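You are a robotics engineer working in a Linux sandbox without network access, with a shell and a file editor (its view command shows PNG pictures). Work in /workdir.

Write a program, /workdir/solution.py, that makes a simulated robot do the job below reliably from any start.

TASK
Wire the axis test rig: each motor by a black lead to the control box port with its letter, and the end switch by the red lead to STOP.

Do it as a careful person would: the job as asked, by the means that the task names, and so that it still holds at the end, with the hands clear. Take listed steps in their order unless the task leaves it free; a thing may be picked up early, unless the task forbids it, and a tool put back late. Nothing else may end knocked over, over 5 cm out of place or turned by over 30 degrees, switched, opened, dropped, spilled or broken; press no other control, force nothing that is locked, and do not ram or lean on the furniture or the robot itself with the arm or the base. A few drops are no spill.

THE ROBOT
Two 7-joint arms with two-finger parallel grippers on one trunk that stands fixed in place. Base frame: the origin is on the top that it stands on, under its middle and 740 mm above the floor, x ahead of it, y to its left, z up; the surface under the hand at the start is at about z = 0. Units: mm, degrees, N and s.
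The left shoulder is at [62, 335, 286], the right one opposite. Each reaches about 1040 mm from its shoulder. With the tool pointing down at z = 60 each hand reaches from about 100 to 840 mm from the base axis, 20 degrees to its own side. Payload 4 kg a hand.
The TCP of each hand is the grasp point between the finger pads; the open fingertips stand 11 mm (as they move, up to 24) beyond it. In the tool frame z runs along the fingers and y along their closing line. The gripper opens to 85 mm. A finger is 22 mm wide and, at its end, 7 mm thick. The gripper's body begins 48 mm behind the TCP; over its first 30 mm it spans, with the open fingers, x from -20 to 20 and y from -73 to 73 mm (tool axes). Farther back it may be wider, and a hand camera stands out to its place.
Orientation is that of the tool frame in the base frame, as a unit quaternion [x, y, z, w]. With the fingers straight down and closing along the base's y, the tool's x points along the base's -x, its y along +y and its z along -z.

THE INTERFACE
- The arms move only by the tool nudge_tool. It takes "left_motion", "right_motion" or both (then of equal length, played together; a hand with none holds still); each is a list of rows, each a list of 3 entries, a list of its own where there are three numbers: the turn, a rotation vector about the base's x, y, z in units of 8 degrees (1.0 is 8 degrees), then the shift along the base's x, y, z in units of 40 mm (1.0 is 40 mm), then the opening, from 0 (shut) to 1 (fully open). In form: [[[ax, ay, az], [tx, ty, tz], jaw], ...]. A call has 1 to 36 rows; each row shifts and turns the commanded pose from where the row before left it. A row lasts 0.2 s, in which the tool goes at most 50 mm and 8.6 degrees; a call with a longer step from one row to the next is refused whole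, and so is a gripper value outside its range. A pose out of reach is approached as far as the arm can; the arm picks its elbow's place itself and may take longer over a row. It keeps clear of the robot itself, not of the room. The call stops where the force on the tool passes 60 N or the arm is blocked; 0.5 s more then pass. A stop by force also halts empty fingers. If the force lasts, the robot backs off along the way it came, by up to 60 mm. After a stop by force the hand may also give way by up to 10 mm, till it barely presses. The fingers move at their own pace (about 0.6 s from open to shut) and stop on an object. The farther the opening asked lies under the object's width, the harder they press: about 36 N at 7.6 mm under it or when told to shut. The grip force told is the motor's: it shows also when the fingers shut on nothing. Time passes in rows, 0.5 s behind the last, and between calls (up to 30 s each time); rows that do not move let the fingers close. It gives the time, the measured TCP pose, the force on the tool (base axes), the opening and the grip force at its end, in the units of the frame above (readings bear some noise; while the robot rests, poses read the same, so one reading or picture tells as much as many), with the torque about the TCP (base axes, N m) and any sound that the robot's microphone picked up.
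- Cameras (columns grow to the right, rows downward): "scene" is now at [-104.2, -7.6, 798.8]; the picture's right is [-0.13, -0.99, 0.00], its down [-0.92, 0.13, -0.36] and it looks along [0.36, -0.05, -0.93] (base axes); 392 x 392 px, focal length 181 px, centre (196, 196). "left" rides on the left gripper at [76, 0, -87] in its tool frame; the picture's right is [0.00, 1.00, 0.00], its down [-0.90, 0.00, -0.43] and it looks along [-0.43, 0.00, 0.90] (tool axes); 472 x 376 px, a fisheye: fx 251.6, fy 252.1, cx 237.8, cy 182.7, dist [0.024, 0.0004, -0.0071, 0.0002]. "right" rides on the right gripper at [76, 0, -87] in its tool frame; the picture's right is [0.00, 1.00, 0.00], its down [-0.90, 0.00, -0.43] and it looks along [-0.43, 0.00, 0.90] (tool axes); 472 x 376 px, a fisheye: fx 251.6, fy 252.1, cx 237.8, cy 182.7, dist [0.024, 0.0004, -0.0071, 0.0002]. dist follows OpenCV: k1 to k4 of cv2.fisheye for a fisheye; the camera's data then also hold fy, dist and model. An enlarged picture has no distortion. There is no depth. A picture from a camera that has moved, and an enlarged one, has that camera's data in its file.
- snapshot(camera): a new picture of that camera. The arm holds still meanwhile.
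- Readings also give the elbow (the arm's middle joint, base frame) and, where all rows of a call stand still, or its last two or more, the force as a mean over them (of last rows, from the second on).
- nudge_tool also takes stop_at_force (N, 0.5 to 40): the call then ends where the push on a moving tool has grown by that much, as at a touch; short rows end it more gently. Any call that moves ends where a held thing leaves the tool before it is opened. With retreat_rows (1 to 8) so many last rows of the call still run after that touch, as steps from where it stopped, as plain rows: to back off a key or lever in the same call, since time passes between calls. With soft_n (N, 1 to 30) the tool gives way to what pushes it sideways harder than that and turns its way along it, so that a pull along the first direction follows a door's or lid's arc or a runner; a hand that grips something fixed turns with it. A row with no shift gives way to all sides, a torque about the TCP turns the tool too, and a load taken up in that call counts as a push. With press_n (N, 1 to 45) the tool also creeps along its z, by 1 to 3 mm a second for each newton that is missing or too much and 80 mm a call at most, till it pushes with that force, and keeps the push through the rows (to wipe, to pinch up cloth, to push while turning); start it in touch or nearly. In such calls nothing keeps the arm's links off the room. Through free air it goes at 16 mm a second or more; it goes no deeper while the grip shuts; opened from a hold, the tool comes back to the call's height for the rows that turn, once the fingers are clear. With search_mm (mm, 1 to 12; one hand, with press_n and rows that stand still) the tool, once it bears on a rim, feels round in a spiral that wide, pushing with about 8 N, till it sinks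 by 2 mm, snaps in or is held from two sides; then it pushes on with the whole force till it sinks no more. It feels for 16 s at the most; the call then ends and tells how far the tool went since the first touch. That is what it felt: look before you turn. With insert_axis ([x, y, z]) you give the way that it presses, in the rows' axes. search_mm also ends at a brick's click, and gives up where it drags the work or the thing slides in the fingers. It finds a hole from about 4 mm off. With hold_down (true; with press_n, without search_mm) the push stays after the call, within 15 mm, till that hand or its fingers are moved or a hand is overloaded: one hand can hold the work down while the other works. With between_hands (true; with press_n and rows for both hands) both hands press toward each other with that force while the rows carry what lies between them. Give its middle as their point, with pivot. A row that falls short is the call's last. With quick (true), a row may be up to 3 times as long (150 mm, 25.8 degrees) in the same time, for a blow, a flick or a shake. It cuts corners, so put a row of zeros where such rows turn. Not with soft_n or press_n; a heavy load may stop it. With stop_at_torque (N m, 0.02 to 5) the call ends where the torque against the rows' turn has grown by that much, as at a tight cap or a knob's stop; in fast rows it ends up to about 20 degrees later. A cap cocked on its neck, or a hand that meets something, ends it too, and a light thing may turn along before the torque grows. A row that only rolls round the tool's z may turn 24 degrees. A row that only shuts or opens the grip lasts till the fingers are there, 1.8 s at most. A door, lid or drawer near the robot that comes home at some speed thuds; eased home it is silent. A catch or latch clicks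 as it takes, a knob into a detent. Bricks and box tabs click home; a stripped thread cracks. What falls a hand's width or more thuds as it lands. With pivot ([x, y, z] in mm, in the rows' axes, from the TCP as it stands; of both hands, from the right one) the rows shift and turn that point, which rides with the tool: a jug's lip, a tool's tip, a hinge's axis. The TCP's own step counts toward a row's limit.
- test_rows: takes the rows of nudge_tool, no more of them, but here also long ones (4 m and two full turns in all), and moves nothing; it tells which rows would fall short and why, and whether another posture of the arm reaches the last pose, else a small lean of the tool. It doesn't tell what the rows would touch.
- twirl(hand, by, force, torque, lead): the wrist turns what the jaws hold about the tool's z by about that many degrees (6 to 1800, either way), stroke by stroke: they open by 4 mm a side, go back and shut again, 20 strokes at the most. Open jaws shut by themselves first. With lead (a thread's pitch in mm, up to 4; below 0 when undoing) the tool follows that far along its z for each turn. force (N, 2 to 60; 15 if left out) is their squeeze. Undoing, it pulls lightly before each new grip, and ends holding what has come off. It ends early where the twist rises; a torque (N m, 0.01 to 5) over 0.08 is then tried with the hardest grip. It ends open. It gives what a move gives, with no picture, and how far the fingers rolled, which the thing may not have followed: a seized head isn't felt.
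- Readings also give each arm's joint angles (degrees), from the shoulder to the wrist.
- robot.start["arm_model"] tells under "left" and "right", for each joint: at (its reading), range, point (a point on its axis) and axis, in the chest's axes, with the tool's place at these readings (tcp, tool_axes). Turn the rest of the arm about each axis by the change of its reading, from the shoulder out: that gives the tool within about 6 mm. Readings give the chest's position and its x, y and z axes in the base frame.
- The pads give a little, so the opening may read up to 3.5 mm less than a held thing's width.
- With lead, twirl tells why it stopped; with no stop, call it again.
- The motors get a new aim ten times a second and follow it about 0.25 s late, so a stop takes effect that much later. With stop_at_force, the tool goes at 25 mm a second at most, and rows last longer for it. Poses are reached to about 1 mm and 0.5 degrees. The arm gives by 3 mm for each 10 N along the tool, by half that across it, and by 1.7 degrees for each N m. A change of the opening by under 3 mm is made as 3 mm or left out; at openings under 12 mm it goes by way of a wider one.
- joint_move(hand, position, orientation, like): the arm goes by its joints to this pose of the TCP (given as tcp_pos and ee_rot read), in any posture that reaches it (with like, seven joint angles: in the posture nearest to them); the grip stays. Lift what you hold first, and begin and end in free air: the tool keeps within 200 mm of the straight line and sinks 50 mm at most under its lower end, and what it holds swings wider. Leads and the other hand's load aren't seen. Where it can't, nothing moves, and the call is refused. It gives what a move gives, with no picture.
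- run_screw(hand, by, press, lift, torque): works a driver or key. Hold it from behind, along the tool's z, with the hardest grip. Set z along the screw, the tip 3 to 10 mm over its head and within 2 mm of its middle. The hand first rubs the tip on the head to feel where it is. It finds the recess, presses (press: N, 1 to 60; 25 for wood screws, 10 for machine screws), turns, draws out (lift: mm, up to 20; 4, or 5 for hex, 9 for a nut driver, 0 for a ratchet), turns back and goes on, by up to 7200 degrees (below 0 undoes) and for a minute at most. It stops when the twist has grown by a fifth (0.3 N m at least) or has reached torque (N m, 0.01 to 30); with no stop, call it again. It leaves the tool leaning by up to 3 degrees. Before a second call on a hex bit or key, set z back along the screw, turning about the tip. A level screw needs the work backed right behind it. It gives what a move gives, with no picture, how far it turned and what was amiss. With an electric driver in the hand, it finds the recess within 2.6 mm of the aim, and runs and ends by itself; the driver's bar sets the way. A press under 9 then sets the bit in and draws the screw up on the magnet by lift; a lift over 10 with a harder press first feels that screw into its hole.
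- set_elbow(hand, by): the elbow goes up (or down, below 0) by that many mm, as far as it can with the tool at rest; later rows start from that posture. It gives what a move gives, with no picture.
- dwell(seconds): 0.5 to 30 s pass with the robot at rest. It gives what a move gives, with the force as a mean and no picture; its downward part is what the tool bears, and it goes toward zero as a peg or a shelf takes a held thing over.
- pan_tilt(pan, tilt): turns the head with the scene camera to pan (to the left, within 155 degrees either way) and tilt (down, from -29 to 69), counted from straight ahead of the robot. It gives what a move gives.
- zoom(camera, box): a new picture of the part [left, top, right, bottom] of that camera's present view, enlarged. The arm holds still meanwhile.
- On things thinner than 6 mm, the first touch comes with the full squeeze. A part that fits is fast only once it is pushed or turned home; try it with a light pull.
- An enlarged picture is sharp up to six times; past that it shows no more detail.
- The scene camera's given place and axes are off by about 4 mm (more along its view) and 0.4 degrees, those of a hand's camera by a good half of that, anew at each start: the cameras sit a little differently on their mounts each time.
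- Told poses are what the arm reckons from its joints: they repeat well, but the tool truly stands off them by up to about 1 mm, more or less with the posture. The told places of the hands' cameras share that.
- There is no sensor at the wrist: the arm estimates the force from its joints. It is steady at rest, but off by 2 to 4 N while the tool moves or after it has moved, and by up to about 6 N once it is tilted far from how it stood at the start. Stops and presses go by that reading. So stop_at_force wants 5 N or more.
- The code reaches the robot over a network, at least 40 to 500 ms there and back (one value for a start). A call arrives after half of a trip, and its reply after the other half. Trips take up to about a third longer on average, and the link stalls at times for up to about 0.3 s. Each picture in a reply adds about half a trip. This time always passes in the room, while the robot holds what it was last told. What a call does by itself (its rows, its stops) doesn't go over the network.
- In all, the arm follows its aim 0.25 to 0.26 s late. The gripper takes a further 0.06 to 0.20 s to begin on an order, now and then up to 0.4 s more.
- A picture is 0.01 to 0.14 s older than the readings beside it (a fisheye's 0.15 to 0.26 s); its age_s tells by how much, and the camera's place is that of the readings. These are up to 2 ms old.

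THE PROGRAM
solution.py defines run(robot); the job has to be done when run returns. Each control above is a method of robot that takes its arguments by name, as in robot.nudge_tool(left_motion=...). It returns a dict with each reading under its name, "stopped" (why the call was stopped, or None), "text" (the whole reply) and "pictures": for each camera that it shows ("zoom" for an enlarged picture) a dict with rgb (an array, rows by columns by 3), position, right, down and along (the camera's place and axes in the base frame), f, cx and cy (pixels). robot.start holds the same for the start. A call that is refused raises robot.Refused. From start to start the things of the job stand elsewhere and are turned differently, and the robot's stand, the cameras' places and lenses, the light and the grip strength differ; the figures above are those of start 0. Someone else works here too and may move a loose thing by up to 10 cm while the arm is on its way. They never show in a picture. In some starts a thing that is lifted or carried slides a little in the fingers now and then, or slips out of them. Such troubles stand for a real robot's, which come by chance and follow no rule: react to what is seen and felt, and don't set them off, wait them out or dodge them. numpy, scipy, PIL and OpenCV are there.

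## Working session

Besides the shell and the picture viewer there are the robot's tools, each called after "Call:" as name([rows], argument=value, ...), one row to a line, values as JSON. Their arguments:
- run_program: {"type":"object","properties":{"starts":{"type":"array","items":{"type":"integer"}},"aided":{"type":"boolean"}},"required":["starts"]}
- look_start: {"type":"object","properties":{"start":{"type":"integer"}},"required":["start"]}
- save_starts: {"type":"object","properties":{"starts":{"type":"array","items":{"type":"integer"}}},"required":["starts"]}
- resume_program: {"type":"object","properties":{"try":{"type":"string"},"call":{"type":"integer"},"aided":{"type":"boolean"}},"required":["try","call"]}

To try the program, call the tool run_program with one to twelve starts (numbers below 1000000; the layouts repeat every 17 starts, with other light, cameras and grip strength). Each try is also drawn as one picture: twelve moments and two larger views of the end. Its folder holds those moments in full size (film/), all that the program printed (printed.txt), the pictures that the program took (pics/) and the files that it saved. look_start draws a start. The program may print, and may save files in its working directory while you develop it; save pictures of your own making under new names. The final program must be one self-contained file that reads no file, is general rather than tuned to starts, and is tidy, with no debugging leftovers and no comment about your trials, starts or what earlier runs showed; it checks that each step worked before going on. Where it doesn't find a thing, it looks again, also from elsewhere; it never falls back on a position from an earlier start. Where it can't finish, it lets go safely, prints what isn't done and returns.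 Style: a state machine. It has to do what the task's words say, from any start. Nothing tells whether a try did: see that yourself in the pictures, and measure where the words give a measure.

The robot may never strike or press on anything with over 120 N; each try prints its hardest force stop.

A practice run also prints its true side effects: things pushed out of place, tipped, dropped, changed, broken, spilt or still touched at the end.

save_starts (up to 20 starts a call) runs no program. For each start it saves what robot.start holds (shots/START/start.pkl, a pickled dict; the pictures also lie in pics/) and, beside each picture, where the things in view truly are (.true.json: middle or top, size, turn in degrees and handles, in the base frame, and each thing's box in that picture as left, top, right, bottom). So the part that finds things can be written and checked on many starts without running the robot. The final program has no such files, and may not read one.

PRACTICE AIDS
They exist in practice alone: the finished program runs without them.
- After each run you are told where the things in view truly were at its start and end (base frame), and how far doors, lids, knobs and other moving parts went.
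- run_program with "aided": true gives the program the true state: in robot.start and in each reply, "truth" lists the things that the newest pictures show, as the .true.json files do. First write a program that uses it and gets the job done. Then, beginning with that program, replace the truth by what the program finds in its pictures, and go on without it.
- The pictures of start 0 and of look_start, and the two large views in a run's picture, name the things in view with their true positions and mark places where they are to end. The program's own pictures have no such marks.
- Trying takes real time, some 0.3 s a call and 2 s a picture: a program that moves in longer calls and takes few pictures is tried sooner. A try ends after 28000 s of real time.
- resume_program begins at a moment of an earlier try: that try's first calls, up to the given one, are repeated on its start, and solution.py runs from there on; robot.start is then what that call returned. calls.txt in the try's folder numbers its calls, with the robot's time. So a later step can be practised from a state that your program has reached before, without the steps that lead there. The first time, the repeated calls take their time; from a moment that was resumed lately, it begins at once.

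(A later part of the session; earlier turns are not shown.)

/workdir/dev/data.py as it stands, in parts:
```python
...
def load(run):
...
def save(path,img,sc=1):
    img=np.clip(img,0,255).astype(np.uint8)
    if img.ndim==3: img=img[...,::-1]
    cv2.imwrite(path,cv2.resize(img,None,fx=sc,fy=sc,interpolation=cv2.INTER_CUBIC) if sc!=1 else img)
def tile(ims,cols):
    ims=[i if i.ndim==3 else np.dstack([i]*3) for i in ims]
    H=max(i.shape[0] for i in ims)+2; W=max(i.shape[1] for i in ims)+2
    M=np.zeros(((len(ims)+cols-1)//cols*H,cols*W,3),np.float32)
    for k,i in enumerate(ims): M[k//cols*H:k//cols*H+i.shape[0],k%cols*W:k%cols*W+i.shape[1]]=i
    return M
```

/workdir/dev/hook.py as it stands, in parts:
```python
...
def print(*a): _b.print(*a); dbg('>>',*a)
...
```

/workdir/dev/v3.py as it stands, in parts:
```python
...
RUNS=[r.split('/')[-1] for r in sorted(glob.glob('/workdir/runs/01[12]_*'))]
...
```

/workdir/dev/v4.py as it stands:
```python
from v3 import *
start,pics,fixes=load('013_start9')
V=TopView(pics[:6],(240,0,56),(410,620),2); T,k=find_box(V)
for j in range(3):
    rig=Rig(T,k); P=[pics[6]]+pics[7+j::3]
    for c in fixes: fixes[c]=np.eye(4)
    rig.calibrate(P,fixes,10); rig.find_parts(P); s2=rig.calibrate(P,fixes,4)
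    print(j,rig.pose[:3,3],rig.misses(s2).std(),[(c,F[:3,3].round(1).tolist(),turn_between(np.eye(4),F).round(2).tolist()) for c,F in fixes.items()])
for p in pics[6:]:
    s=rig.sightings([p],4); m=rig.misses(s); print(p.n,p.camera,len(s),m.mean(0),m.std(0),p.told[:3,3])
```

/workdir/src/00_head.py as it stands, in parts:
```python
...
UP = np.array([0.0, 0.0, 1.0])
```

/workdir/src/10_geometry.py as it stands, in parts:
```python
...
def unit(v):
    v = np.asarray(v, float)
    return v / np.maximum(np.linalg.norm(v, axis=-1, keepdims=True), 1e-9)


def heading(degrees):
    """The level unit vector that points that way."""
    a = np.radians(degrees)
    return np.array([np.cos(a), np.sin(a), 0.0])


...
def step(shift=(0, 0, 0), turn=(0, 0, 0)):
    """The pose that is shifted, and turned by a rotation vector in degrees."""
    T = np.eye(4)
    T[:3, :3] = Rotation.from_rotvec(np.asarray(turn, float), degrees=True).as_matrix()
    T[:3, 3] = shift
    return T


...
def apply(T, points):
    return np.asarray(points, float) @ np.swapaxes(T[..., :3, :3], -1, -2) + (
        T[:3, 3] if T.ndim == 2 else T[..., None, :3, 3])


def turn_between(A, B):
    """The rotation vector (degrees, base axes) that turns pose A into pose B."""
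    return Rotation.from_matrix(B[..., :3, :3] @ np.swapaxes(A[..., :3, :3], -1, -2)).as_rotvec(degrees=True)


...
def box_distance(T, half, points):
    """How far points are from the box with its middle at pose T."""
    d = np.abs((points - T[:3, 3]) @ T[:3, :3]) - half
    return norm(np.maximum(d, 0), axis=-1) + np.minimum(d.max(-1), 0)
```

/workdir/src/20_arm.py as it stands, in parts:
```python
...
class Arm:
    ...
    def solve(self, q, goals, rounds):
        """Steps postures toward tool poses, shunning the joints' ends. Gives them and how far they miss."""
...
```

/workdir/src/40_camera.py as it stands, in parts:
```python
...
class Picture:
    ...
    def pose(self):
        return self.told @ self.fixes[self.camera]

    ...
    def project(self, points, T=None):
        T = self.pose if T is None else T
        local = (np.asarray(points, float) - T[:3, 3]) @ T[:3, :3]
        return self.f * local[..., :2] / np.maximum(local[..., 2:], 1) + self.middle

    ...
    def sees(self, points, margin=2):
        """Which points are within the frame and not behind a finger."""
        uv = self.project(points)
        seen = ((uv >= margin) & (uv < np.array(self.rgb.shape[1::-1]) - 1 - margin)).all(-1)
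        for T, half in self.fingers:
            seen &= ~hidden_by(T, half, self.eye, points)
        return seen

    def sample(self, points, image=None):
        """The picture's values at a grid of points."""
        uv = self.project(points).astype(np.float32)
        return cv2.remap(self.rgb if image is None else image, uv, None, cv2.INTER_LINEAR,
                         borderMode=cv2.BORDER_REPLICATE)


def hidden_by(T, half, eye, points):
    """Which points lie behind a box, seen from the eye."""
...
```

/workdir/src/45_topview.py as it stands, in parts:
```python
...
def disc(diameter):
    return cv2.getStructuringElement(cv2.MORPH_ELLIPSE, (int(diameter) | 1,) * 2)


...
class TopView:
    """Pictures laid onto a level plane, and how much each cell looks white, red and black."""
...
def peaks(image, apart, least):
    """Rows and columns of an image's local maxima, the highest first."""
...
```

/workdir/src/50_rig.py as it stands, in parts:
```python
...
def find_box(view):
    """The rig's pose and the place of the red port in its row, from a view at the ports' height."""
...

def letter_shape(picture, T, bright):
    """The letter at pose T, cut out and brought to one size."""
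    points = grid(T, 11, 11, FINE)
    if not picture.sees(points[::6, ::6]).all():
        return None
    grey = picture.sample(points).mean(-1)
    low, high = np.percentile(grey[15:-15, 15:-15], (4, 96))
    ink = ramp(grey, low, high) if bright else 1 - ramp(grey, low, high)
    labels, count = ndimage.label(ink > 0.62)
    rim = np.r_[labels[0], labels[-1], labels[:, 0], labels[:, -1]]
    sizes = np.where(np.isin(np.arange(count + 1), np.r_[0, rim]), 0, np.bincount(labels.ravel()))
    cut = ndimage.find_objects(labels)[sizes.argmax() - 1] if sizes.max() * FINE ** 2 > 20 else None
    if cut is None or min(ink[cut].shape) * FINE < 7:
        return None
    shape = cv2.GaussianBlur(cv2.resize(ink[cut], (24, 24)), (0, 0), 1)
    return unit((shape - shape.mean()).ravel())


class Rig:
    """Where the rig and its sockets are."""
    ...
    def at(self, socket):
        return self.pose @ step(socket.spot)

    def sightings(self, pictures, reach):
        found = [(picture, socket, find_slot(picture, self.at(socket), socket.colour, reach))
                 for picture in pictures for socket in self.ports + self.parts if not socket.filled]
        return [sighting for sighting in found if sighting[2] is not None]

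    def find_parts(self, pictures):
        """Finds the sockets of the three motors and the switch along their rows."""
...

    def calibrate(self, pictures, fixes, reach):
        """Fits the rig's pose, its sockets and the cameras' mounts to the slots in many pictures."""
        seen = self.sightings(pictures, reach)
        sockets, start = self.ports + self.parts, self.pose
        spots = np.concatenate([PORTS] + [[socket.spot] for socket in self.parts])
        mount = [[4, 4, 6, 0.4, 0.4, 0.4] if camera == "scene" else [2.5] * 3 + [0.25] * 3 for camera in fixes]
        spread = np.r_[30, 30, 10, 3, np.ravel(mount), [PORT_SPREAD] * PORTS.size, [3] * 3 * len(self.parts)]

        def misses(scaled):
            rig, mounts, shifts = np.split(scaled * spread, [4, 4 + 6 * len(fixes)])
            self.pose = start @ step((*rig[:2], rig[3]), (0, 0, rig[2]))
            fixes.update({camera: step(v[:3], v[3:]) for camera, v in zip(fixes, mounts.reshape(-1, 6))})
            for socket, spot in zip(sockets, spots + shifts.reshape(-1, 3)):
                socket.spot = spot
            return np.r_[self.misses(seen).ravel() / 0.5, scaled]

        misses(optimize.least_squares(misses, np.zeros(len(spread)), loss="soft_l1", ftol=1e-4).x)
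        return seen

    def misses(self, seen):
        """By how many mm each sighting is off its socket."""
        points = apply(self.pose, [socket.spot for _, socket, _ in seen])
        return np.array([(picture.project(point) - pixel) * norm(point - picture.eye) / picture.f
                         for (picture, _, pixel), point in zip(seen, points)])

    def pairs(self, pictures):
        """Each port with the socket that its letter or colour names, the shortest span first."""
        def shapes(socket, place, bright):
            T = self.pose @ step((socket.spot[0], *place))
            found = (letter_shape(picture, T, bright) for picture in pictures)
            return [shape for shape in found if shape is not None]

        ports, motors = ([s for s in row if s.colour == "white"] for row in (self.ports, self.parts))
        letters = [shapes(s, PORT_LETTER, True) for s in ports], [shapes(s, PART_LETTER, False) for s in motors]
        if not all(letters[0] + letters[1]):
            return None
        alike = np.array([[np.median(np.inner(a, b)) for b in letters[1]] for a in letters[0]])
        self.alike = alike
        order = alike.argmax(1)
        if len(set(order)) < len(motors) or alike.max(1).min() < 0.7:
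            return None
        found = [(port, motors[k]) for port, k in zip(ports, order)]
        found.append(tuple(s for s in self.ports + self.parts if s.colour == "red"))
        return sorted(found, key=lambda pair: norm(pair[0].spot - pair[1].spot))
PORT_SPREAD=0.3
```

```bash
cd /workdir; python - <<'E'
s=open('src/50_rig.py').read()
a=s.index('    def calibrate('); b=s.index('    def pairs(')
s=s[:a]+'''    def calibrate(self, pictures, fixes, reach):
        """Fits the rig's pose, its sockets and the cameras' mounts to the slots in many pictures."""
        seen = self.sightings(pictures, reach)
        start, spots = self.pose, np.reshape([socket.spot for socket in self.parts], (-1, 3))
        # For each camera: the error of its mount, and that of the arm which carries it.
        errors = [[4, 4, 6] + [0.4] * 3 + [0.01] * 6 if camera == "scene" else
                  [2.5] * 3 + [0.25] * 3 + [0.8] * 3 + [0.15] * 3 for camera in fixes]
        spread = np.r_[30, 30, 3, 10, np.ravel(errors), [3] * spots.size]

        def misses(scaled):
            rig, cameras, shifts = np.split(scaled * spread, [4, 4 + np.size(errors)])
            self.pose = start @ step(rig[:3], (0, 0, rig[3]))
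            for socket, spot in zip(self.parts, spots + shifts.reshape(-1, 3)):
                socket.spot = spot
            poses = {}
            for camera, (mount, arm) in zip(fixes, cameras.reshape(-1, 2, 2, 3)):
                fixes[camera], poses[camera] = step(*mount), self.pose @ step(*arm)
            self.poses = poses
            return np.r_[np.ravel([miss(*sighting, poses[sighting[0].camera]) for sighting in seen]) / 0.4, scaled]

        misses(optimize.least_squares(misses, np.zeros(len(spread)), loss="soft_l1", ftol=1e-4).x)
        return seen

    def misses(self, seen):
        return np.array([miss(*sighting, self.poses[sighting[0].camera]) for sighting in seen])

'''+s[b:]
s=s.replace('''def letter_shape(''','''def miss(picture, socket, pixel, rig_pose):
    """By how many mm a slot that was seen at a pixel is off its place."""
    point = apply(rig_pose, socket.spot)
    return (picture.project(point) - pixel) * norm(point - picture.eye) / picture.f


def letter_shape(''').replace('PORT_SPREAD=0.3\n','')
open('src/50_rig.py','w').write(s)
E
cd dev; python v4.py | awk 'NR<=3 || NR%3==0'; python v3.py | grep -E "coarse|scene"
```

```text
0 [ 343.32 -158.15   -0.86] 0.2487369116914769 [('scene', [-2.8, 0.5, 4.8], [0.03, -0.3, -0.03]), ('left', [-1.1, -1.1, 1.4], [0.21, 0.24, -0.3]), ('right', [3.1, -2.0, 1.7], [0.02, -0.02, 0.22])]
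1 [ 343.16 -158.16   -0.3 ] 0.11591919351598985 [('scene', [-3.2, 0.1, 4.5], [0.01, -0.29, 0.05]), ('left', [-1.2, -1.1, 1.0], [0.15, 0.14, -0.22]), ('right', [3.2, -2.1, 1.5], [-0.03, -0.03, 0.27])]
2 [ 343.19 -158.17   -0.32] 0.12867488898804266 [('scene', [-3.2, 0.2, 4.5], [0.01, -0.29, 0.06]), ('left', [-1.2, -1.1, 1.1], [0.15, 0.14, -0.21]), ('right', [3.2, -2.0, 1.3], [-0.04, -0.03, 0.29])]
15 left 8 [-0.07  0.18] [0.07 0.07] [ 343.5 -120.7  285.3]
22 left 8 [ 0.08 -0.14] [0.09 0.03] [ 418.5 -156.5  275.2]
29 left 8 [-0.17 -0.02] [0.05 0.06] [ 342.6 -133.4  285.5]
36 left 8 [ 0.17 -0.04] [0.05 0.08] [ 288.1 -157.3  281.1]
46 right 8 [ 0.22 -0.09] [0.09 0.08] [ 345.2 -180.5  285.2]
53 right 8 [-0.06  0.12] [0.03 0.06] [ 418.7 -157.1  274.3]
61 right 8 [-0.04 -0.09] [0.03 0.07] [ 344.5 -133.   284.6]
69 right 8 [-0.04 -0.05] [0.03 0.08] [ 289. -158.  279.]
011_start0 coarse [ 2.25 -2.1 ] 1.0 3 fine [-0.04 -1.01 -0.61] 0.2 n 35 70 of 72 rms 0.28 1.06 t 2.9
   [('scene', [-0.8, 1.7, -2.1], [-0.08, -0.05, -0.51]), ('left', [2.1, -1.2, 0.7], [0.06, 0.01, -0.16]), ('right', [-0.5, 0.0, 1.5], [-0.05, -0.0, -0.24])]
011_start1 coarse [4.84 3.33] 1.0 3 fine [-0.84  0.03 -0.61] 0.0 n 33 71 of 72 rms 0.42 1.42 t 2.9
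   [('scene', [-0.1, 0.8, 2.9], [-0.23, 0.03, 0.01]), ('left', [-1.0, 0.3, 5.3], [0.12, 0.13, -0.21]), ('right', [1.5, 1.1, -0.9], [0.08, -0.01, 0.04])]
011_start13 coarse [-9.53 -2.38] 0.0 3 fine [-0.87  0.06  0.49] 0.4 n 9 40 of 72 rms 0.07 0.22 t 2.4
   [('scene', [-0.1, -1.1, -8.6], [0.39, -0.12, -0.24]), ('left', [0.4, -0.1, 2.4], [0.05, 0.11, -0.02]), ('right', [2.3, -0.4, 2.0], [0.08, -0.09, 0.17])]
011_start4 coarse [-0.2  -2.62] -0.0 3 fine [-0.13  0.04 -0.23] 0.3 n 36 72 of 72 rms 0.19 0.69 t 2.9
   [('scene', [-0.6, 1.0, 2.2], [-0.15, 0.01, -0.28]), ('left', [1.0, 2.1, -1.0], [0.06, 0.18, -0.05]), ('right', [-0.3, -0.3, 3.8], [-0.07, -0.15, -0.05])]
012_start10 coarse [2.38 3.37] 0.0 3 fine [ 0.98 -0.22  0.29] -0.0 n 36 72 of 72 rms 0.14 0.48 t 3.2
   [('scene', [1.8, 1.3, 3.8], [-0.15, 0.23, 0.09]), ('left', [0.1, -2.3, 1.2], [0.11, 0.08, 0.07]), ('right', [-2.9, -1.8, -1.5], [-0.01, 0.02, -0.04])]
012_start2 coarse [-1.95 -1.91] 1.0 3 fine [-2.45  0.25  0.7 ] 0.3 n 36 66 of 72 rms 0.37 1.33 t 2.8
   [('scene', [-0.7, -0.4, 0.8], [0.02, -0.09, -0.21]), ('left', [-1.5, 1.3, 0.2], [0.11, -0.03, -0.21]), ('right', [1.0, -1.1, -1.3], [0.03, -0.27, 0.03])]
012_start3 coarse [-4.04 -2.5 ] 1.0 3 fine [ 2.44 -0.35 -1.69] 0.3 n 33 70 of 72 rms 0.24 0.7 t 2.7
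   [('scene', [0.6, -0.8, -10.0], [0.09, -0.02, -0.08]), ('left', [-0.3, -0.9, 3.2], [-0.12, -0.07, -0.12]), ('right', [-2.4, -0.9, -0.2], [0.01, -0.02, 0.06])]
012_start5 coarse [-7.94 -3.44] 1.0 3 fine [-0.12  0.53 -0.32] 0.3 n 15 70 of 72 rms 0.22 0.63 t 2.5
   [('scene', [-1.3, -1.3, 6.4], [0.17, -0.09, -0.07]), ('left', [-0.5, -3.0, 1.9], [-0.05, 0.04, 0.09]), ('right', [-0.6, -0.7, 1.6], [-0.07, 0.08, 0.21])]
012_start7 coarse [ 0.53 -0.84] 0.0 3 fine [ 1.27  1.06 -0.12] 0.0 n 35 71 of 72 rms 0.2 0.66 t 2.5
   [('scene', [-1.0, -0.2, 1.7], [-0.06, -0.09, -0.13]), ('left', [0.9, 0.9, 1.2], [-0.05, 0.08, 0.03]), ('right', [-0.7, 0.2, 0.9], [0.01, -0.11, 0.01])]
012_start9 coarse [-4.77 -6.23] 0.0 3 fine [-1.84  0.08 -0.47] -0.5 n 32 63 of 72 rms 0.21 0.85 t 2.6
   [('scene', [-3.2, 0.2, 4.2], [-0.0, -0.31, 0.07]), ('left', [-1.1, -0.8, 0.8], [0.17, 0.1, -0.16]), ('right', [2.8, -1.7, 2.2], [0.19, 0.07, 0.33])]
```

```bash
cd /workdir; cat > src/55_plug.py <<'E'

# ---------------------------------------------------------------- plugs
# A plug's frame lies in the front face of its body; z points to the tip and y along the wide side.

BODY, TONGUE, BOOT = 20.0, 8.0, 9.0  # lengths
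THICK = 11.0
WIDE = {"white": 16.0, "red": 13.0}


@dataclass(eq=False)
class Plug:
    colour: str
    pose: np.ndarray
    score: float = 0.0

    @property
    def middle(self):
        return apply(self.pose, (0, 0, -BODY / 2))


def find_plugs(view, colour):
    """The loose plugs in a view of the table: patches of their shape with a black boot at one end."""
    x, y = np.meshgrid(*[np.arange(-int(24 / view.pitch), int(24 / view.pitch) + 1) * view.pitch] * 2)
    yaws = np.arange(0, 360, 10)
    best, which = np.zeros((2,) + view.seen.shape, np.float32)
    for yaw in yaws:
        c, s, _ = heading(yaw)
        along, across = x * c + y * s - BODY / 2, np.abs(y * c - x * s)
        inside = (along > 1 - BODY) & (along < TONGUE - 2) & (across < np.where(along < 0, 5.5, 3))
        around = (along > -BODY - 7) & (along < TONGUE + 6) & (across < 15) & (
            (across > 11) | (along > TONGUE + 3) | (along < -BODY - 3))
        boot = (along > -BODY - BOOT) & (along < -BODY - 3) & (across < 2.5)
        shape = inside / inside.sum() - around / around.sum()
        score = cv2.filter2D(view.marks[colour], -1, shape) * (
            0.4 + 0.6 * cv2.filter2D(view.marks["black"], -1, boot / boot.sum()))
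        which[score > best] = yaw
        best = np.maximum(best, score)
    return [Plug(colour, pose(view.points[cell], heading(which[cell]), UP) @ step((0, 0, BODY / 2)), best[cell])
            for cell in peaks(best, 13 / view.pitch, 0.3)]
E
cat > dev/v5.py <<'E'
from v3 import *
import os
def cached(run):
    f=f'/workdir/dev/cache_{run}.pkl'
    start,pics,fixes=load(run)
    if not os.path.exists(f):
        V=TopView(pics[:6],(240,0,56),(410,620),2); T,k=find_box(V); rig=Rig(T,k)
        P=[p for p in pics[6:] if p.f<700 or p.camera=='scene']
        rig.calibrate(P,fixes,18); rig.find_parts(P); rig.calibrate(P,fixes,4)
        pickle.dump((fixes,rig.pose),open(f,'wb'))
    F,T=pickle.load(open(f,'rb')); fixes.update(F)
    tr={}
    for p in pics:
        for t in p.truth or []:
            if t['name'] in('motor plug','switch plug'): tr[tuple(t['centre'])]=t
    return start,pics,fixes,Rig(T,3),list(tr.values())
if __name__=='__main__':
  for run in sys.argv[1:] or RUNS:
    start,pics,fixes,rig,tr=cached(run)
    t0=time.time(); V=TopView(pics[:6],(240,0,8),(410,620),1.5)
    out=[];false=[]
    for c in('white','red'):
        for p in find_plugs(V,c):
            if box_distance(*rig.body,p.middle)<25 and box_distance(*rig.body,p.middle)<5: continue
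            d=[norm(apply(p.pose,(0,0,-10.5))[:2]-t['centre'][:2]) for t in tr]
            if min(d)<10: out.append(f'{c[0]}{p.score:.2f}/{min(d):.0f}')
            else: false.append(f'{c[0]}{p.score:.2f}@{p.middle[:2].round()}')
    print(run,len(tr),len(out),*out,'FALSE',*false,round(time.time()-t0,1))
E
cd dev; python v5.py
```

```text
011_start0 8 8 w1.00/3 w1.00/1 w1.00/2 w0.99/1 w0.94/2 w0.92/2 r1.00/2 r0.79/2 FALSE w0.57@[523. 606.] w0.55@[482. 610.] w0.49@[286. 493.] w0.48@[ 202. -605.] w0.48@[262. 476.] w0.33@[526. 566.] w0.32@[436. 598.] w0.30@[ 228. -470.] r0.72@[ 178. -148.] r0.46@[ 139. -155.] r0.43@[ 190. -196.] r0.34@[ 156. -152.] 3.4
011_start1 8 8 w1.00/2 w1.00/4 w1.00/2 w1.00/1 w0.96/1 w0.95/1 r1.00/1 r0.94/2 FALSE w0.67@[ -22. -539.] w0.58@[ -10. -521.] w0.57@[541. 498.] w0.56@[541. 530.] w0.50@[ 280. -286.] w0.49@[ 20. -26.] w0.47@[ 343. -232.] w0.46@[ 214. -557.] w0.43@[ 250. -329.] w0.43@[ 649. -173.] w0.42@[ 319. -214.] w0.40@[ 334. -371.] w0.39@[ 193. -352.] w0.36@[13. 22.] w0.36@[642. 223.] w0.36@[ 222. -317.] w0.35@[ 330. -290.] w0.34@[ 284. -252.] w0.31@[   8. -498.] w0.30@[  16. -534.] r0.54@[170.  26.] r0.44@[190.  14.] r0.44@[194.   1.] r0.43@[132.  34.] r0.41@[ 277. -521.] 3.1
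011_start13 8 8 w0.99/1 w0.99/4 w0.97/1 w0.95/5 w0.91/5 w0.87/4 r0.98/4 r0.97/4 FALSE w0.53@[  61. -548.] w0.51@[-28.  26.] w0.48@[12. 22.] w0.37@[-59.  31.] r0.51@[324. 324.] r0.47@[358. 312.] r0.40@[313. 262.] r0.33@[322. 306.] r0.30@[296. 278.] r0.30@[262. 260.] 3.5
011_start4 8 8 w1.00/0 w0.95/3 w0.94/2 w0.93/4 w0.93/3 w0.92/3 r1.00/3 r1.00/3 FALSE w0.62@[  86. -590.] w0.52@[18. 26.] w0.45@[ -52. -208.] w0.45@[-77. -30.] w0.44@[ -52. -178.] w0.41@[268. 584.] w0.41@[ -52. -248.] r0.54@[400. 127.] r0.52@[361. 115.] r0.48@[414.  97.] r0.47@[430.  73.] 3.3
012_start10 8 8 w1.00/1 w0.99/2 w0.98/2 w0.97/1 w0.97/0 w0.83/2 r1.00/1 r1.00/2 FALSE w0.55@[  85. -588.] w0.46@[  67. -461.] w0.35@[277. 586.] w0.34@[14. 25.] r0.53@[290. 218.] r0.53@[331. 226.] r0.45@[350. 156.] r0.39@[337.  94.] 3.4
012_start2 8 8 w1.00/2 w1.00/3 w0.99/3 w0.99/3 w0.99/2 w0.68/3 r1.00/5 r0.99/4 FALSE w0.94@[298. 620.] w0.50@[283. 494.] w0.41@[ 319. -514.] w0.41@[259. 478.] w0.38@[ 338. -538.] w0.35@[433. 606.] w0.34@[524. 574.] w0.33@[523. 602.] w0.33@[466. 606.] w0.32@[ 283. -552.] r0.60@[ 187. -194.] r0.53@[ 146. -192.] r0.38@[ 194. -126.] r0.33@[ 190. -166.] r0.32@[ 176. -148.] 3.4
012_start3 8 8 w1.00/2 w0.98/1 w0.97/2 w0.94/0 w0.94/3 w0.92/1 r1.00/2 r0.99/2 FALSE w0.54@[18. 25.] w0.48@[ -48. -234.] w0.48@[ 104. -614.] w0.41@[  91. -594.] w0.38@[ -50. -197.] w0.37@[328. 530.] w0.35@[ -50. -264.] w0.32@[271. 529.] w0.31@[-66. -29.] w0.31@[ 234. -491.] r0.58@[379.  97.] r0.53@[337. 100.] 3.4
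012_start5 8 8 w1.00/2 w0.99/3 w0.98/4 w0.94/3 w0.92/3 w0.90/2 r1.00/4 r0.99/3 FALSE w0.49@[13. 26.] w0.45@[342. 606.] w0.45@[  90. -614.] w0.39@[-71. -29.] w0.37@[  76. -593.] w0.34@[270. 534.] w0.34@[326. 535.] w0.33@[ -50. -246.] r0.57@[391. 211.] r0.55@[352. 199.] r0.50@[412. 151.] r0.47@[424. 124.] r0.44@[404. 176.] r0.40@[428.  90.] r0.40@[406.  76.] 3.4
012_start7 8 8 w1.00/2 w1.00/2 w0.98/1 w0.94/3 w0.92/2 w0.91/1 r1.00/1 r1.00/2 FALSE w0.79@[ -50. -113.] w0.71@[-50. -66.] w0.52@[-12.  28.] w0.50@[14. 25.] w0.44@[  48. -614.] w0.41@[  -2. -568.] w0.33@[  -2. -599.] w0.31@[-57.  32.] r0.66@[361. 229.] r0.62@[349. 248.] r0.44@[313. 240.] r0.35@[367. 198.] r0.32@[384. 202.] r0.31@[331. 241.] 3.5
012_start9 8 8 w1.00/3 w1.00/3 w1.00/4 w0.98/2 w0.98/3 w0.95/1 r1.00/4 r1.00/4 FALSE w0.52@[286. 499.] w0.44@[ 316. -510.] w0.43@[262. 482.] w0.39@[ 337. -533.] w0.35@[646. 210.] w0.34@[440. 608.] w0.33@[ 646. -210.] w0.32@[529. 580.] w0.32@[466. 608.] w0.30@[528. 606.] r0.71@[ 162. -230.] r0.47@[ 126. -222.] 3.5
```

```bash
cd /workdir; cat > src/55_plug.py <<'E'

# ---------------------------------------------------------------- plugs
# A plug's frame lies in the front face of its body; z points to the tip and y along the wide side.

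BODY, TONGUE, BOOT = 20.0, 8.0, 9.0  # lengths
THICK = 11.0
WIDE = {"white": 16.0, "red": 13.0}
CORD_COLOUR = {"white": "black", "red": "red"}


@dataclass(eq=False)
class Plug:
    colour: str
    pose: np.ndarray
    score: float = 0.0

    @property
    def middle(self):
        return apply(self.pose, (0, 0, -BODY / 2))


def find_plugs(view, colour):
    """The plugs in a view of the table, the surest first: patches of their shape with a boot and a cord."""
    cells = int(24 / view.pitch)
    x, y = np.meshgrid(*[np.arange(-cells, cells + 1) * view.pitch] * 2)
    solid = cv2.morphologyEx(view.marks[colour], cv2.MORPH_OPEN, disc(6.5 / view.pitch))
    best, yaws = np.zeros((2,) + view.seen.shape, np.float32)
    for yaw in range(0, 360, 10):
        c, s, _ = heading(yaw)
        along, across = x * c + y * s - BODY / 2, np.abs(y * c - x * s)
        inside = (along > 1 - BODY) & (along < TONGUE - 2) & (across < np.where(along < 0, 5.5, 3))
        around = (along > -BODY - 7) & (along < TONGUE + 6) & (across < 15) & (
            (across > 11) | (along > TONGUE + 3) | (along < -BODY - 3))
        boot = (along > -BODY - BOOT) & (along < -BODY - 3) & (across < 2.5)
        score = cv2.filter2D((solid + view.marks[colour]) / 2, -1, inside / inside.sum() - around / around.sum())
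        score *= 0.4 + 0.6 * cv2.filter2D(view.marks["black"], -1, boot / boot.sum())
        yaws[score > best] = yaw
        best = np.maximum(best, score)
    cord = cv2.dilate(view.marks[CORD_COLOUR[colour]], disc(3 / view.pitch))
    fan = np.array([[0, np.sin(a), -np.cos(a)] for a in np.radians(np.arange(-60, 61, 10))])
    trails = fan[:, None] * np.arange(3, 25, 2)[:, None] - [0, 0, BODY + BOOT]
    found = []
    for cell in peaks(best, 13 / view.pitch, 0.35):
        T = pose(view.points[cell], heading(yaws[cell]), UP) @ step((0, 0, BODY / 2))
        found.append(Plug(colour, T, best[cell] * (0.5 + 0.5 * view.at(cord, apply(T, trails)).mean(1).max())))
    return sorted(found, key=lambda plug: -plug.score)


def plug_boxes(colour):
    """Body, tongue and boot: middle, half size and the radius of their edges."""
    wide = WIDE[colour]
    return [(np.array(middle), np.array(half), radius) for middle, half, radius in (
        ((0, 0, -BODY / 2), (THICK / 2, wide / 2, BODY / 2), 1.2),
        ((0, 0, TONGUE / 2), (2.5, wide / 2 - 2, TONGUE / 2), 0.8),
        ((0, 0, -BODY - BOOT / 2), (3.5, 3.5, BOOT / 2), 0))]


def outline(picture, T, colour):
    """Points on the outline that a plug at pose T has in a picture, and their outward normals."""
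    boxes = plug_boxes(colour)
    eye = apply(inv(T), picture.eye)
    points, normals = [], []
    for middle, half, radius in boxes[:2]:
        for axis, corner in itertools.product(range(3), itertools.product((-1, 1), repeat=2)):
            along, out = np.eye(3)[axis], np.insert(corner, axis, 0)
            edge = middle + out * (half - radius)
            normal = unit(np.cross(along, edge - eye))
            normal *= np.sign(normal @ out)
            if (normal * out).min() < -1e-9:
                continue
            row = edge + radius * normal + np.linspace(-1, 1, int(1.5 * half[axis]))[:, None] * along * (half - 1.4)
            beyond = eye + 2 * (row + 0.8 * normal - eye)
            row = row[~np.any([hidden_by(step(m), h - r / 2, eye, beyond) for m, h, r in boxes], axis=0)]
            points.append(row)
            normals.append(np.tile(normal, (len(row), 1)))
    points, normals = apply(T, np.concatenate(points)), np.concatenate(normals) @ T[:3, :3].T
    free = picture.sees(points + 1.5 * normals) & picture.sees(points - 1.5 * normals)
    return points[free], normals[free]


def plug_chance(picture, points, normals):
    """For each pixel, how much more its colour is found within an outline than round it."""
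    bins = np.minimum(np.sqrt(picture.rgb / 255) * 40, 39).astype(np.uint8)
    counts = []
    for offsets in (-np.arange(0.6, 4, 0.4), np.arange(1, 8, 0.5)):
        spots = points[:, None] + offsets[:, None] * normals[:, None]
        colours = picture.sample(spots, bins)[picture.sees(spots)]
        count = np.histogramdd(colours, bins=40, range=[(0, 40)] * 3)[0]
        counts.append(ndimage.gaussian_filter(count, 0.8) / max(len(colours), 1) + 1e-7)
    chance = counts[0] / (counts[0] + counts[1] + 2e-6)
    return chance[bins[..., 0], bins[..., 1], bins[..., 2]].astype(np.float32)


def fit_plug(pictures, colour, guess, spread, reach=4.0):
    """Fits a plug's outline to pictures. The spread tells how far off the guess may be (mm and degrees).

    The score is the share of the outline that was found in the worst picture."""
    T, scale = guess, np.r_[1, 1, 1, [np.pi / 180] * 3]
    for k, reach in enumerate(np.geomspace(reach, 1.5, 9)):
        outlines = [outline(picture, T, colour) for picture in pictures]
        if min(len(points) for points, _ in outlines) < 6:
            return Plug(colour, guess)
        if k % 3 == 0:
            chances = [plug_chance(picture, *line) for picture, line in zip(pictures, outlines)]
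        offsets = np.linspace(-reach, reach, 41)
        rows, gaps, shares = [], [], []
        for picture, chance, (points, normals) in zip(pictures, chances, outlines):
            spots = points[:, None] + offsets[:, None] * normals[:, None]
            total = np.cumsum((picture.sample(spots, chance) - 0.5) * picture.sees(spots), axis=1)
            gap = offsets[total.argmax(1)] + reach / 40
            clear = np.minimum(total.max(1), total.max(1) - total[:, -1]) > 1.5
            local = normals[clear] @ T[:3, :3]
            rows.append(np.c_[local, np.cross(apply(inv(T), points[clear]), local)] * scale)
            gaps.append(gap[clear])
            shares.append(np.mean(clear & (np.abs(gap) < 0.7)))
        rows, gaps = np.concatenate(rows), np.concatenate(gaps)
        gone = inv(guess) @ T
        gone = np.r_[gone[:3, 3], turn_between(np.eye(4), gone)]
        change = np.zeros(6)
        for _ in range(4):
            weight = 1 / (1 + ((rows @ change - gaps) / (reach / 4)) ** 2)
            change = np.linalg.solve(rows.T * weight @ rows + np.diag(1 / np.square(spread)),
                                     rows.T * weight @ gaps - gone / np.square(spread))
        T = T @ step(change[:3], change[3:])
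    return Plug(colour, T, min(shares))


def spot_plug(picture, plug):
    """The plug as one close picture shows it, or None if it isn't about where it was."""
    view = TopView([picture], plug.middle, (50, 50), 0.8)
    near = [other for other in find_plugs(view, plug.colour) if norm(other.middle - plug.middle) < 20]
    return near[0] if near else None


def measure_plug(pictures, spotted):
    """The full pose of a lying plug from pictures of it and what each alone shows."""
    rays = [(picture.eye, unit(plug.middle - picture.eye)) for picture, plug in zip(pictures, spotted)]
    across = [np.eye(3) - np.outer(ray, ray) for _, ray in rays]
    middle = np.linalg.solve(sum(across) + 0.01 * np.eye(3),
                             sum(A @ eye for A, (eye, _) in zip(across, rays)) + 0.01 * spotted[0].middle)
    level = pose(middle, sum(plug.pose[:3, 2] for plug in spotted), UP)
    best = Plug(spotted[0].colour, level)
    for pitch, roll in itertools.product((0, 30, -30), (0, 90, 45, -45)):
        guess = level @ step(turn=(0, pitch, 0)) @ step((0, 0, BODY / 2), (0, 0, roll))
        fit = fit_plug(pictures, best.colour, guess, (5, 5, 5, 20, 20, 20))
        best = max(best, fit, key=lambda plug: plug.score)
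        if best.score > 0.85:
            break
    return best
E
cat >> dev/data.py <<'E'
def overlay(p,plug,sc=1):
    im=np.clip(p.rgb,0,255).astype(np.uint8).copy()
    pts,n=outline(p,plug.pose,plug.colour)
    for u in p.project(pts): cv2.circle(im,tuple(np.round(u*16).astype(int)),20,(0,255,0),-1,cv2.LINE_AA,4)
    a=p.project(apply(plug.pose,[[0,0,-29],[0,0,8]]))
    for u in a: cv2.circle(im,tuple(np.round(u*16).astype(int)),40,(0,120,255),-1,cv2.LINE_AA,4)
    c=p.project(plug.middle); r=int(p.f*26/norm(plug.middle-p.eye))
    im=cv2.resize(cv2.getRectSubPix(im,(2*r,2*r),tuple(map(float,c))),(int(200*sc),)*2,interpolation=cv2.INTER_AREA)
    cv2.putText(im,f'{p.n} {plug.score:.2f}',(2,12),0,.45,(255,255,0),1)
    return im
E
cat > dev/v6.py <<'E'
from v5 import *
ims=[]
for run in sys.argv[1:] or RUNS:
    start,pics,fixes,rig,tr=cached(run)
    V=TopView(pics[:6],(240,0,8),(410,620),1.5)
    found=[p for c in WIDE for p in find_plugs(V,c) if box_distance(*rig.body,p.middle)>5]
    true=[p for p in found if min(norm(p.middle[:2]-t['centre'][:2]) for t in tr)<10]
    print(run,'true min',min(p.score for p in true).round(2),'false',[round(float(p.score),2) for p in found if p not in true and p.score>.4])
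    C=[p for p in pics[7:] if p.f>700]
    for a,b in zip(C[::2],C[1::2]):
        g=min(true,key=lambda q:norm(a.project(q.middle)-235))
        t0=time.time(); sp=[spot_plug(p,g) for p in (a,b)]
        if None in sp: print('not spotted',a.n,sp); continue
        t1=time.time(); m=measure_plug([a,b],sp)
        c=apply(m.pose,(0,0,-10.5)); t=min(tr,key=lambda t:norm(c-t['centre']))
        print(f'   {a.camera[0]} {g.colour[0]} {m.score:.2f}',(c-t['centre']).round(1),'pitch %.1f roll %.1f'%tuple(np.degrees(np.arcsin([m.pose[2,2],m.pose[2,1]]))),'sep %.0f'%np.degrees(np.arccos(unit(a.eye-c)@unit(b.eye-c))),'t %.1f %.1f'%(t1-t0,time.time()-t1))
        ims+=[overlay(a,m),overlay(b,m)]
save('/workdir/dev/a.png',tile(ims,10))
E
cd dev; python v6.py
```

```text
011_start0 true min 0.79 false [0.55, 0.76]
   l w 0.99 [-0.3  0.4 -3.6] pitch 1.7 roll 0.7 sep 30 t 0.2 0.2
   r w 0.96 [ 0.4 -1.1 -1.1] pitch 0.9 roll -0.5 sep 25 t 0.2 0.2
   r w 0.88 [ 0.9 -0.8 -1. ] pitch 1.0 roll -0.6 sep 41 t 0.2 0.9
011_start1 true min 0.95 false [0.55, 0.51, 0.49, 0.48, 0.64, 0.45]
   l w 0.87 [0.2 0.1 2.5] pitch 1.1 roll 6.2 sep 29 t 0.2 0.9
   l w 0.81 [-1.8  0.9  4.7] pitch 0.3 roll -4.7 sep 36 t 0.2 2.2
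   r r 0.93 [-0.4  1.  -0.1] pitch -2.1 roll 2.5 sep 36 t 0.2 0.2
011_start13 true min 0.87 false [0.49, 0.43]
   l w 0.94 [-1.7 -0.3 -0.2] pitch 1.1 roll 0.4 sep 36 t 0.3 0.2
   l w 0.97 [-1.8  0.   0.1] pitch -0.7 roll 1.2 sep 36 t 0.3 0.2
   r w 0.85 [-0.8 -0.5 -1.2] pitch 6.6 roll -0.0 sep 28 t 0.3 0.2
011_start4 true min 0.93 false [0.54, 0.45]
   l w 0.96 [-1.   0.8  0.7] pitch 0.8 roll -0.2 sep 36 t 0.2 0.2
   l w 0.89 [-1.3  1.4 -1. ] pitch 2.2 roll -2.5 sep 36 t 0.2 0.2
   r w 0.96 [-0.8  0.2 -1.2] pitch 0.7 roll 0.3 sep 48 t 0.2 0.2
012_start10 true min 0.79 false [0.54]
   l r 0.97 [ 0.1 -1.2  0.3] pitch -0.7 roll 0.7 sep 42 t 0.2 0.2
   l w 0.97 [-0.2 -0.9 -0.7] pitch 0.4 roll -0.2 sep 37 t 0.2 0.2
   r r 0.94 [-0.8 -0.2 -1.6] pitch 1.1 roll 1.6 sep 37 t 0.2 0.2
   r w 0.96 [-0.4 -0.2 -0.3] pitch -0.7 roll 0.6 sep 40 t 0.2 0.2
012_start2 true min 0.64 false [0.5]
   l r 0.97 [-1.6 -0.  -0.4] pitch 0.2 roll 2.0 sep 35 t 0.2 0.2
   l w 0.92 [-1.6 -0.4 -0.9] pitch 2.2 roll 1.8 sep 44 t 0.2 0.2
   r r 0.63 [0.1 1.2 1.2] pitch 4.8 roll 70.8 sep 37 t 0.2 2.0
   r w 0.72 [-0.5 -0.9 -0.4] pitch 3.6 roll -1.5 sep 35 t 0.2 2.2
012_start3 true min 0.92 false [0.44]
   l r 0.97 [ 0.6 -2.2 -1.6] pitch -0.3 roll 0.2 sep 37 t 0.2 0.2
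   l w 0.96 [ 1.3 -2.2 -1.5] pitch -0.4 roll -0.1 sep 36 t 0.2 0.2
   r r 0.89 [ 0.9 -0.6 -2.6] pitch 1.0 roll -2.7 sep 36 t 0.3 0.2
   r w 0.64 [ 2.  -0.3 -1.9] pitch -0.8 roll 0.1 sep 38 t 0.3 2.4
012_start5 true min 0.9 false [0.41]
   l r 0.94 [-1.2  0.2 -2. ] pitch 2.6 roll 0.7 sep 37 t 0.2 0.2
   l w 0.99 [-0.9  0.2 -0.8] pitch 0.4 roll 0.1 sep 37 t 0.2 0.2
   r r 0.92 [-2.2  1.  -1.9] pitch 0.8 roll 1.4 sep 36 t 0.2 0.2
   r w 0.93 [-1.7 -0.  -1.9] pitch -0.7 roll 0.7 sep 34 t 0.2 0.2
012_start7 true min 0.91 false [0.66, 0.6, 0.51, 0.71, 0.51]
   l r 0.97 [ 0.8  1.  -1.6] pitch -1.2 roll 0.6 sep 33 t 0.2 0.2
   l w 0.97 [ 2.2 -0.  -0.3] pitch 0.6 roll 0.8 sep 36 t 0.2 0.2
   r r 0.96 [-0.5  0.6 -1.7] pitch -1.2 roll 2.5 sep 36 t 0.2 0.2
   r w 0.92 [-0.4 -0.3 -2. ] pitch 1.4 roll 0.3 sep 34 t 0.2 0.2
012_start9 true min 0.95 false [0.58]
   l r 0.80 [-2.1  1.6  0.2] pitch 4.9 roll -31.9 sep 41 t 0.2 2.0
   l w 0.95 [-1.8  1.  -0.4] pitch 1.2 roll -0.6 sep 47 t 0.3 0.2
   r r 0.86 [-0.2  1.2  0.4] pitch -4.1 roll -0.8 sep 34 t 0.2 1.0
   r w 0.93 [-0.7 -0.1 -2.5] pitch -1.1 roll -0.6 sep 34 t 0.3 0.2
```

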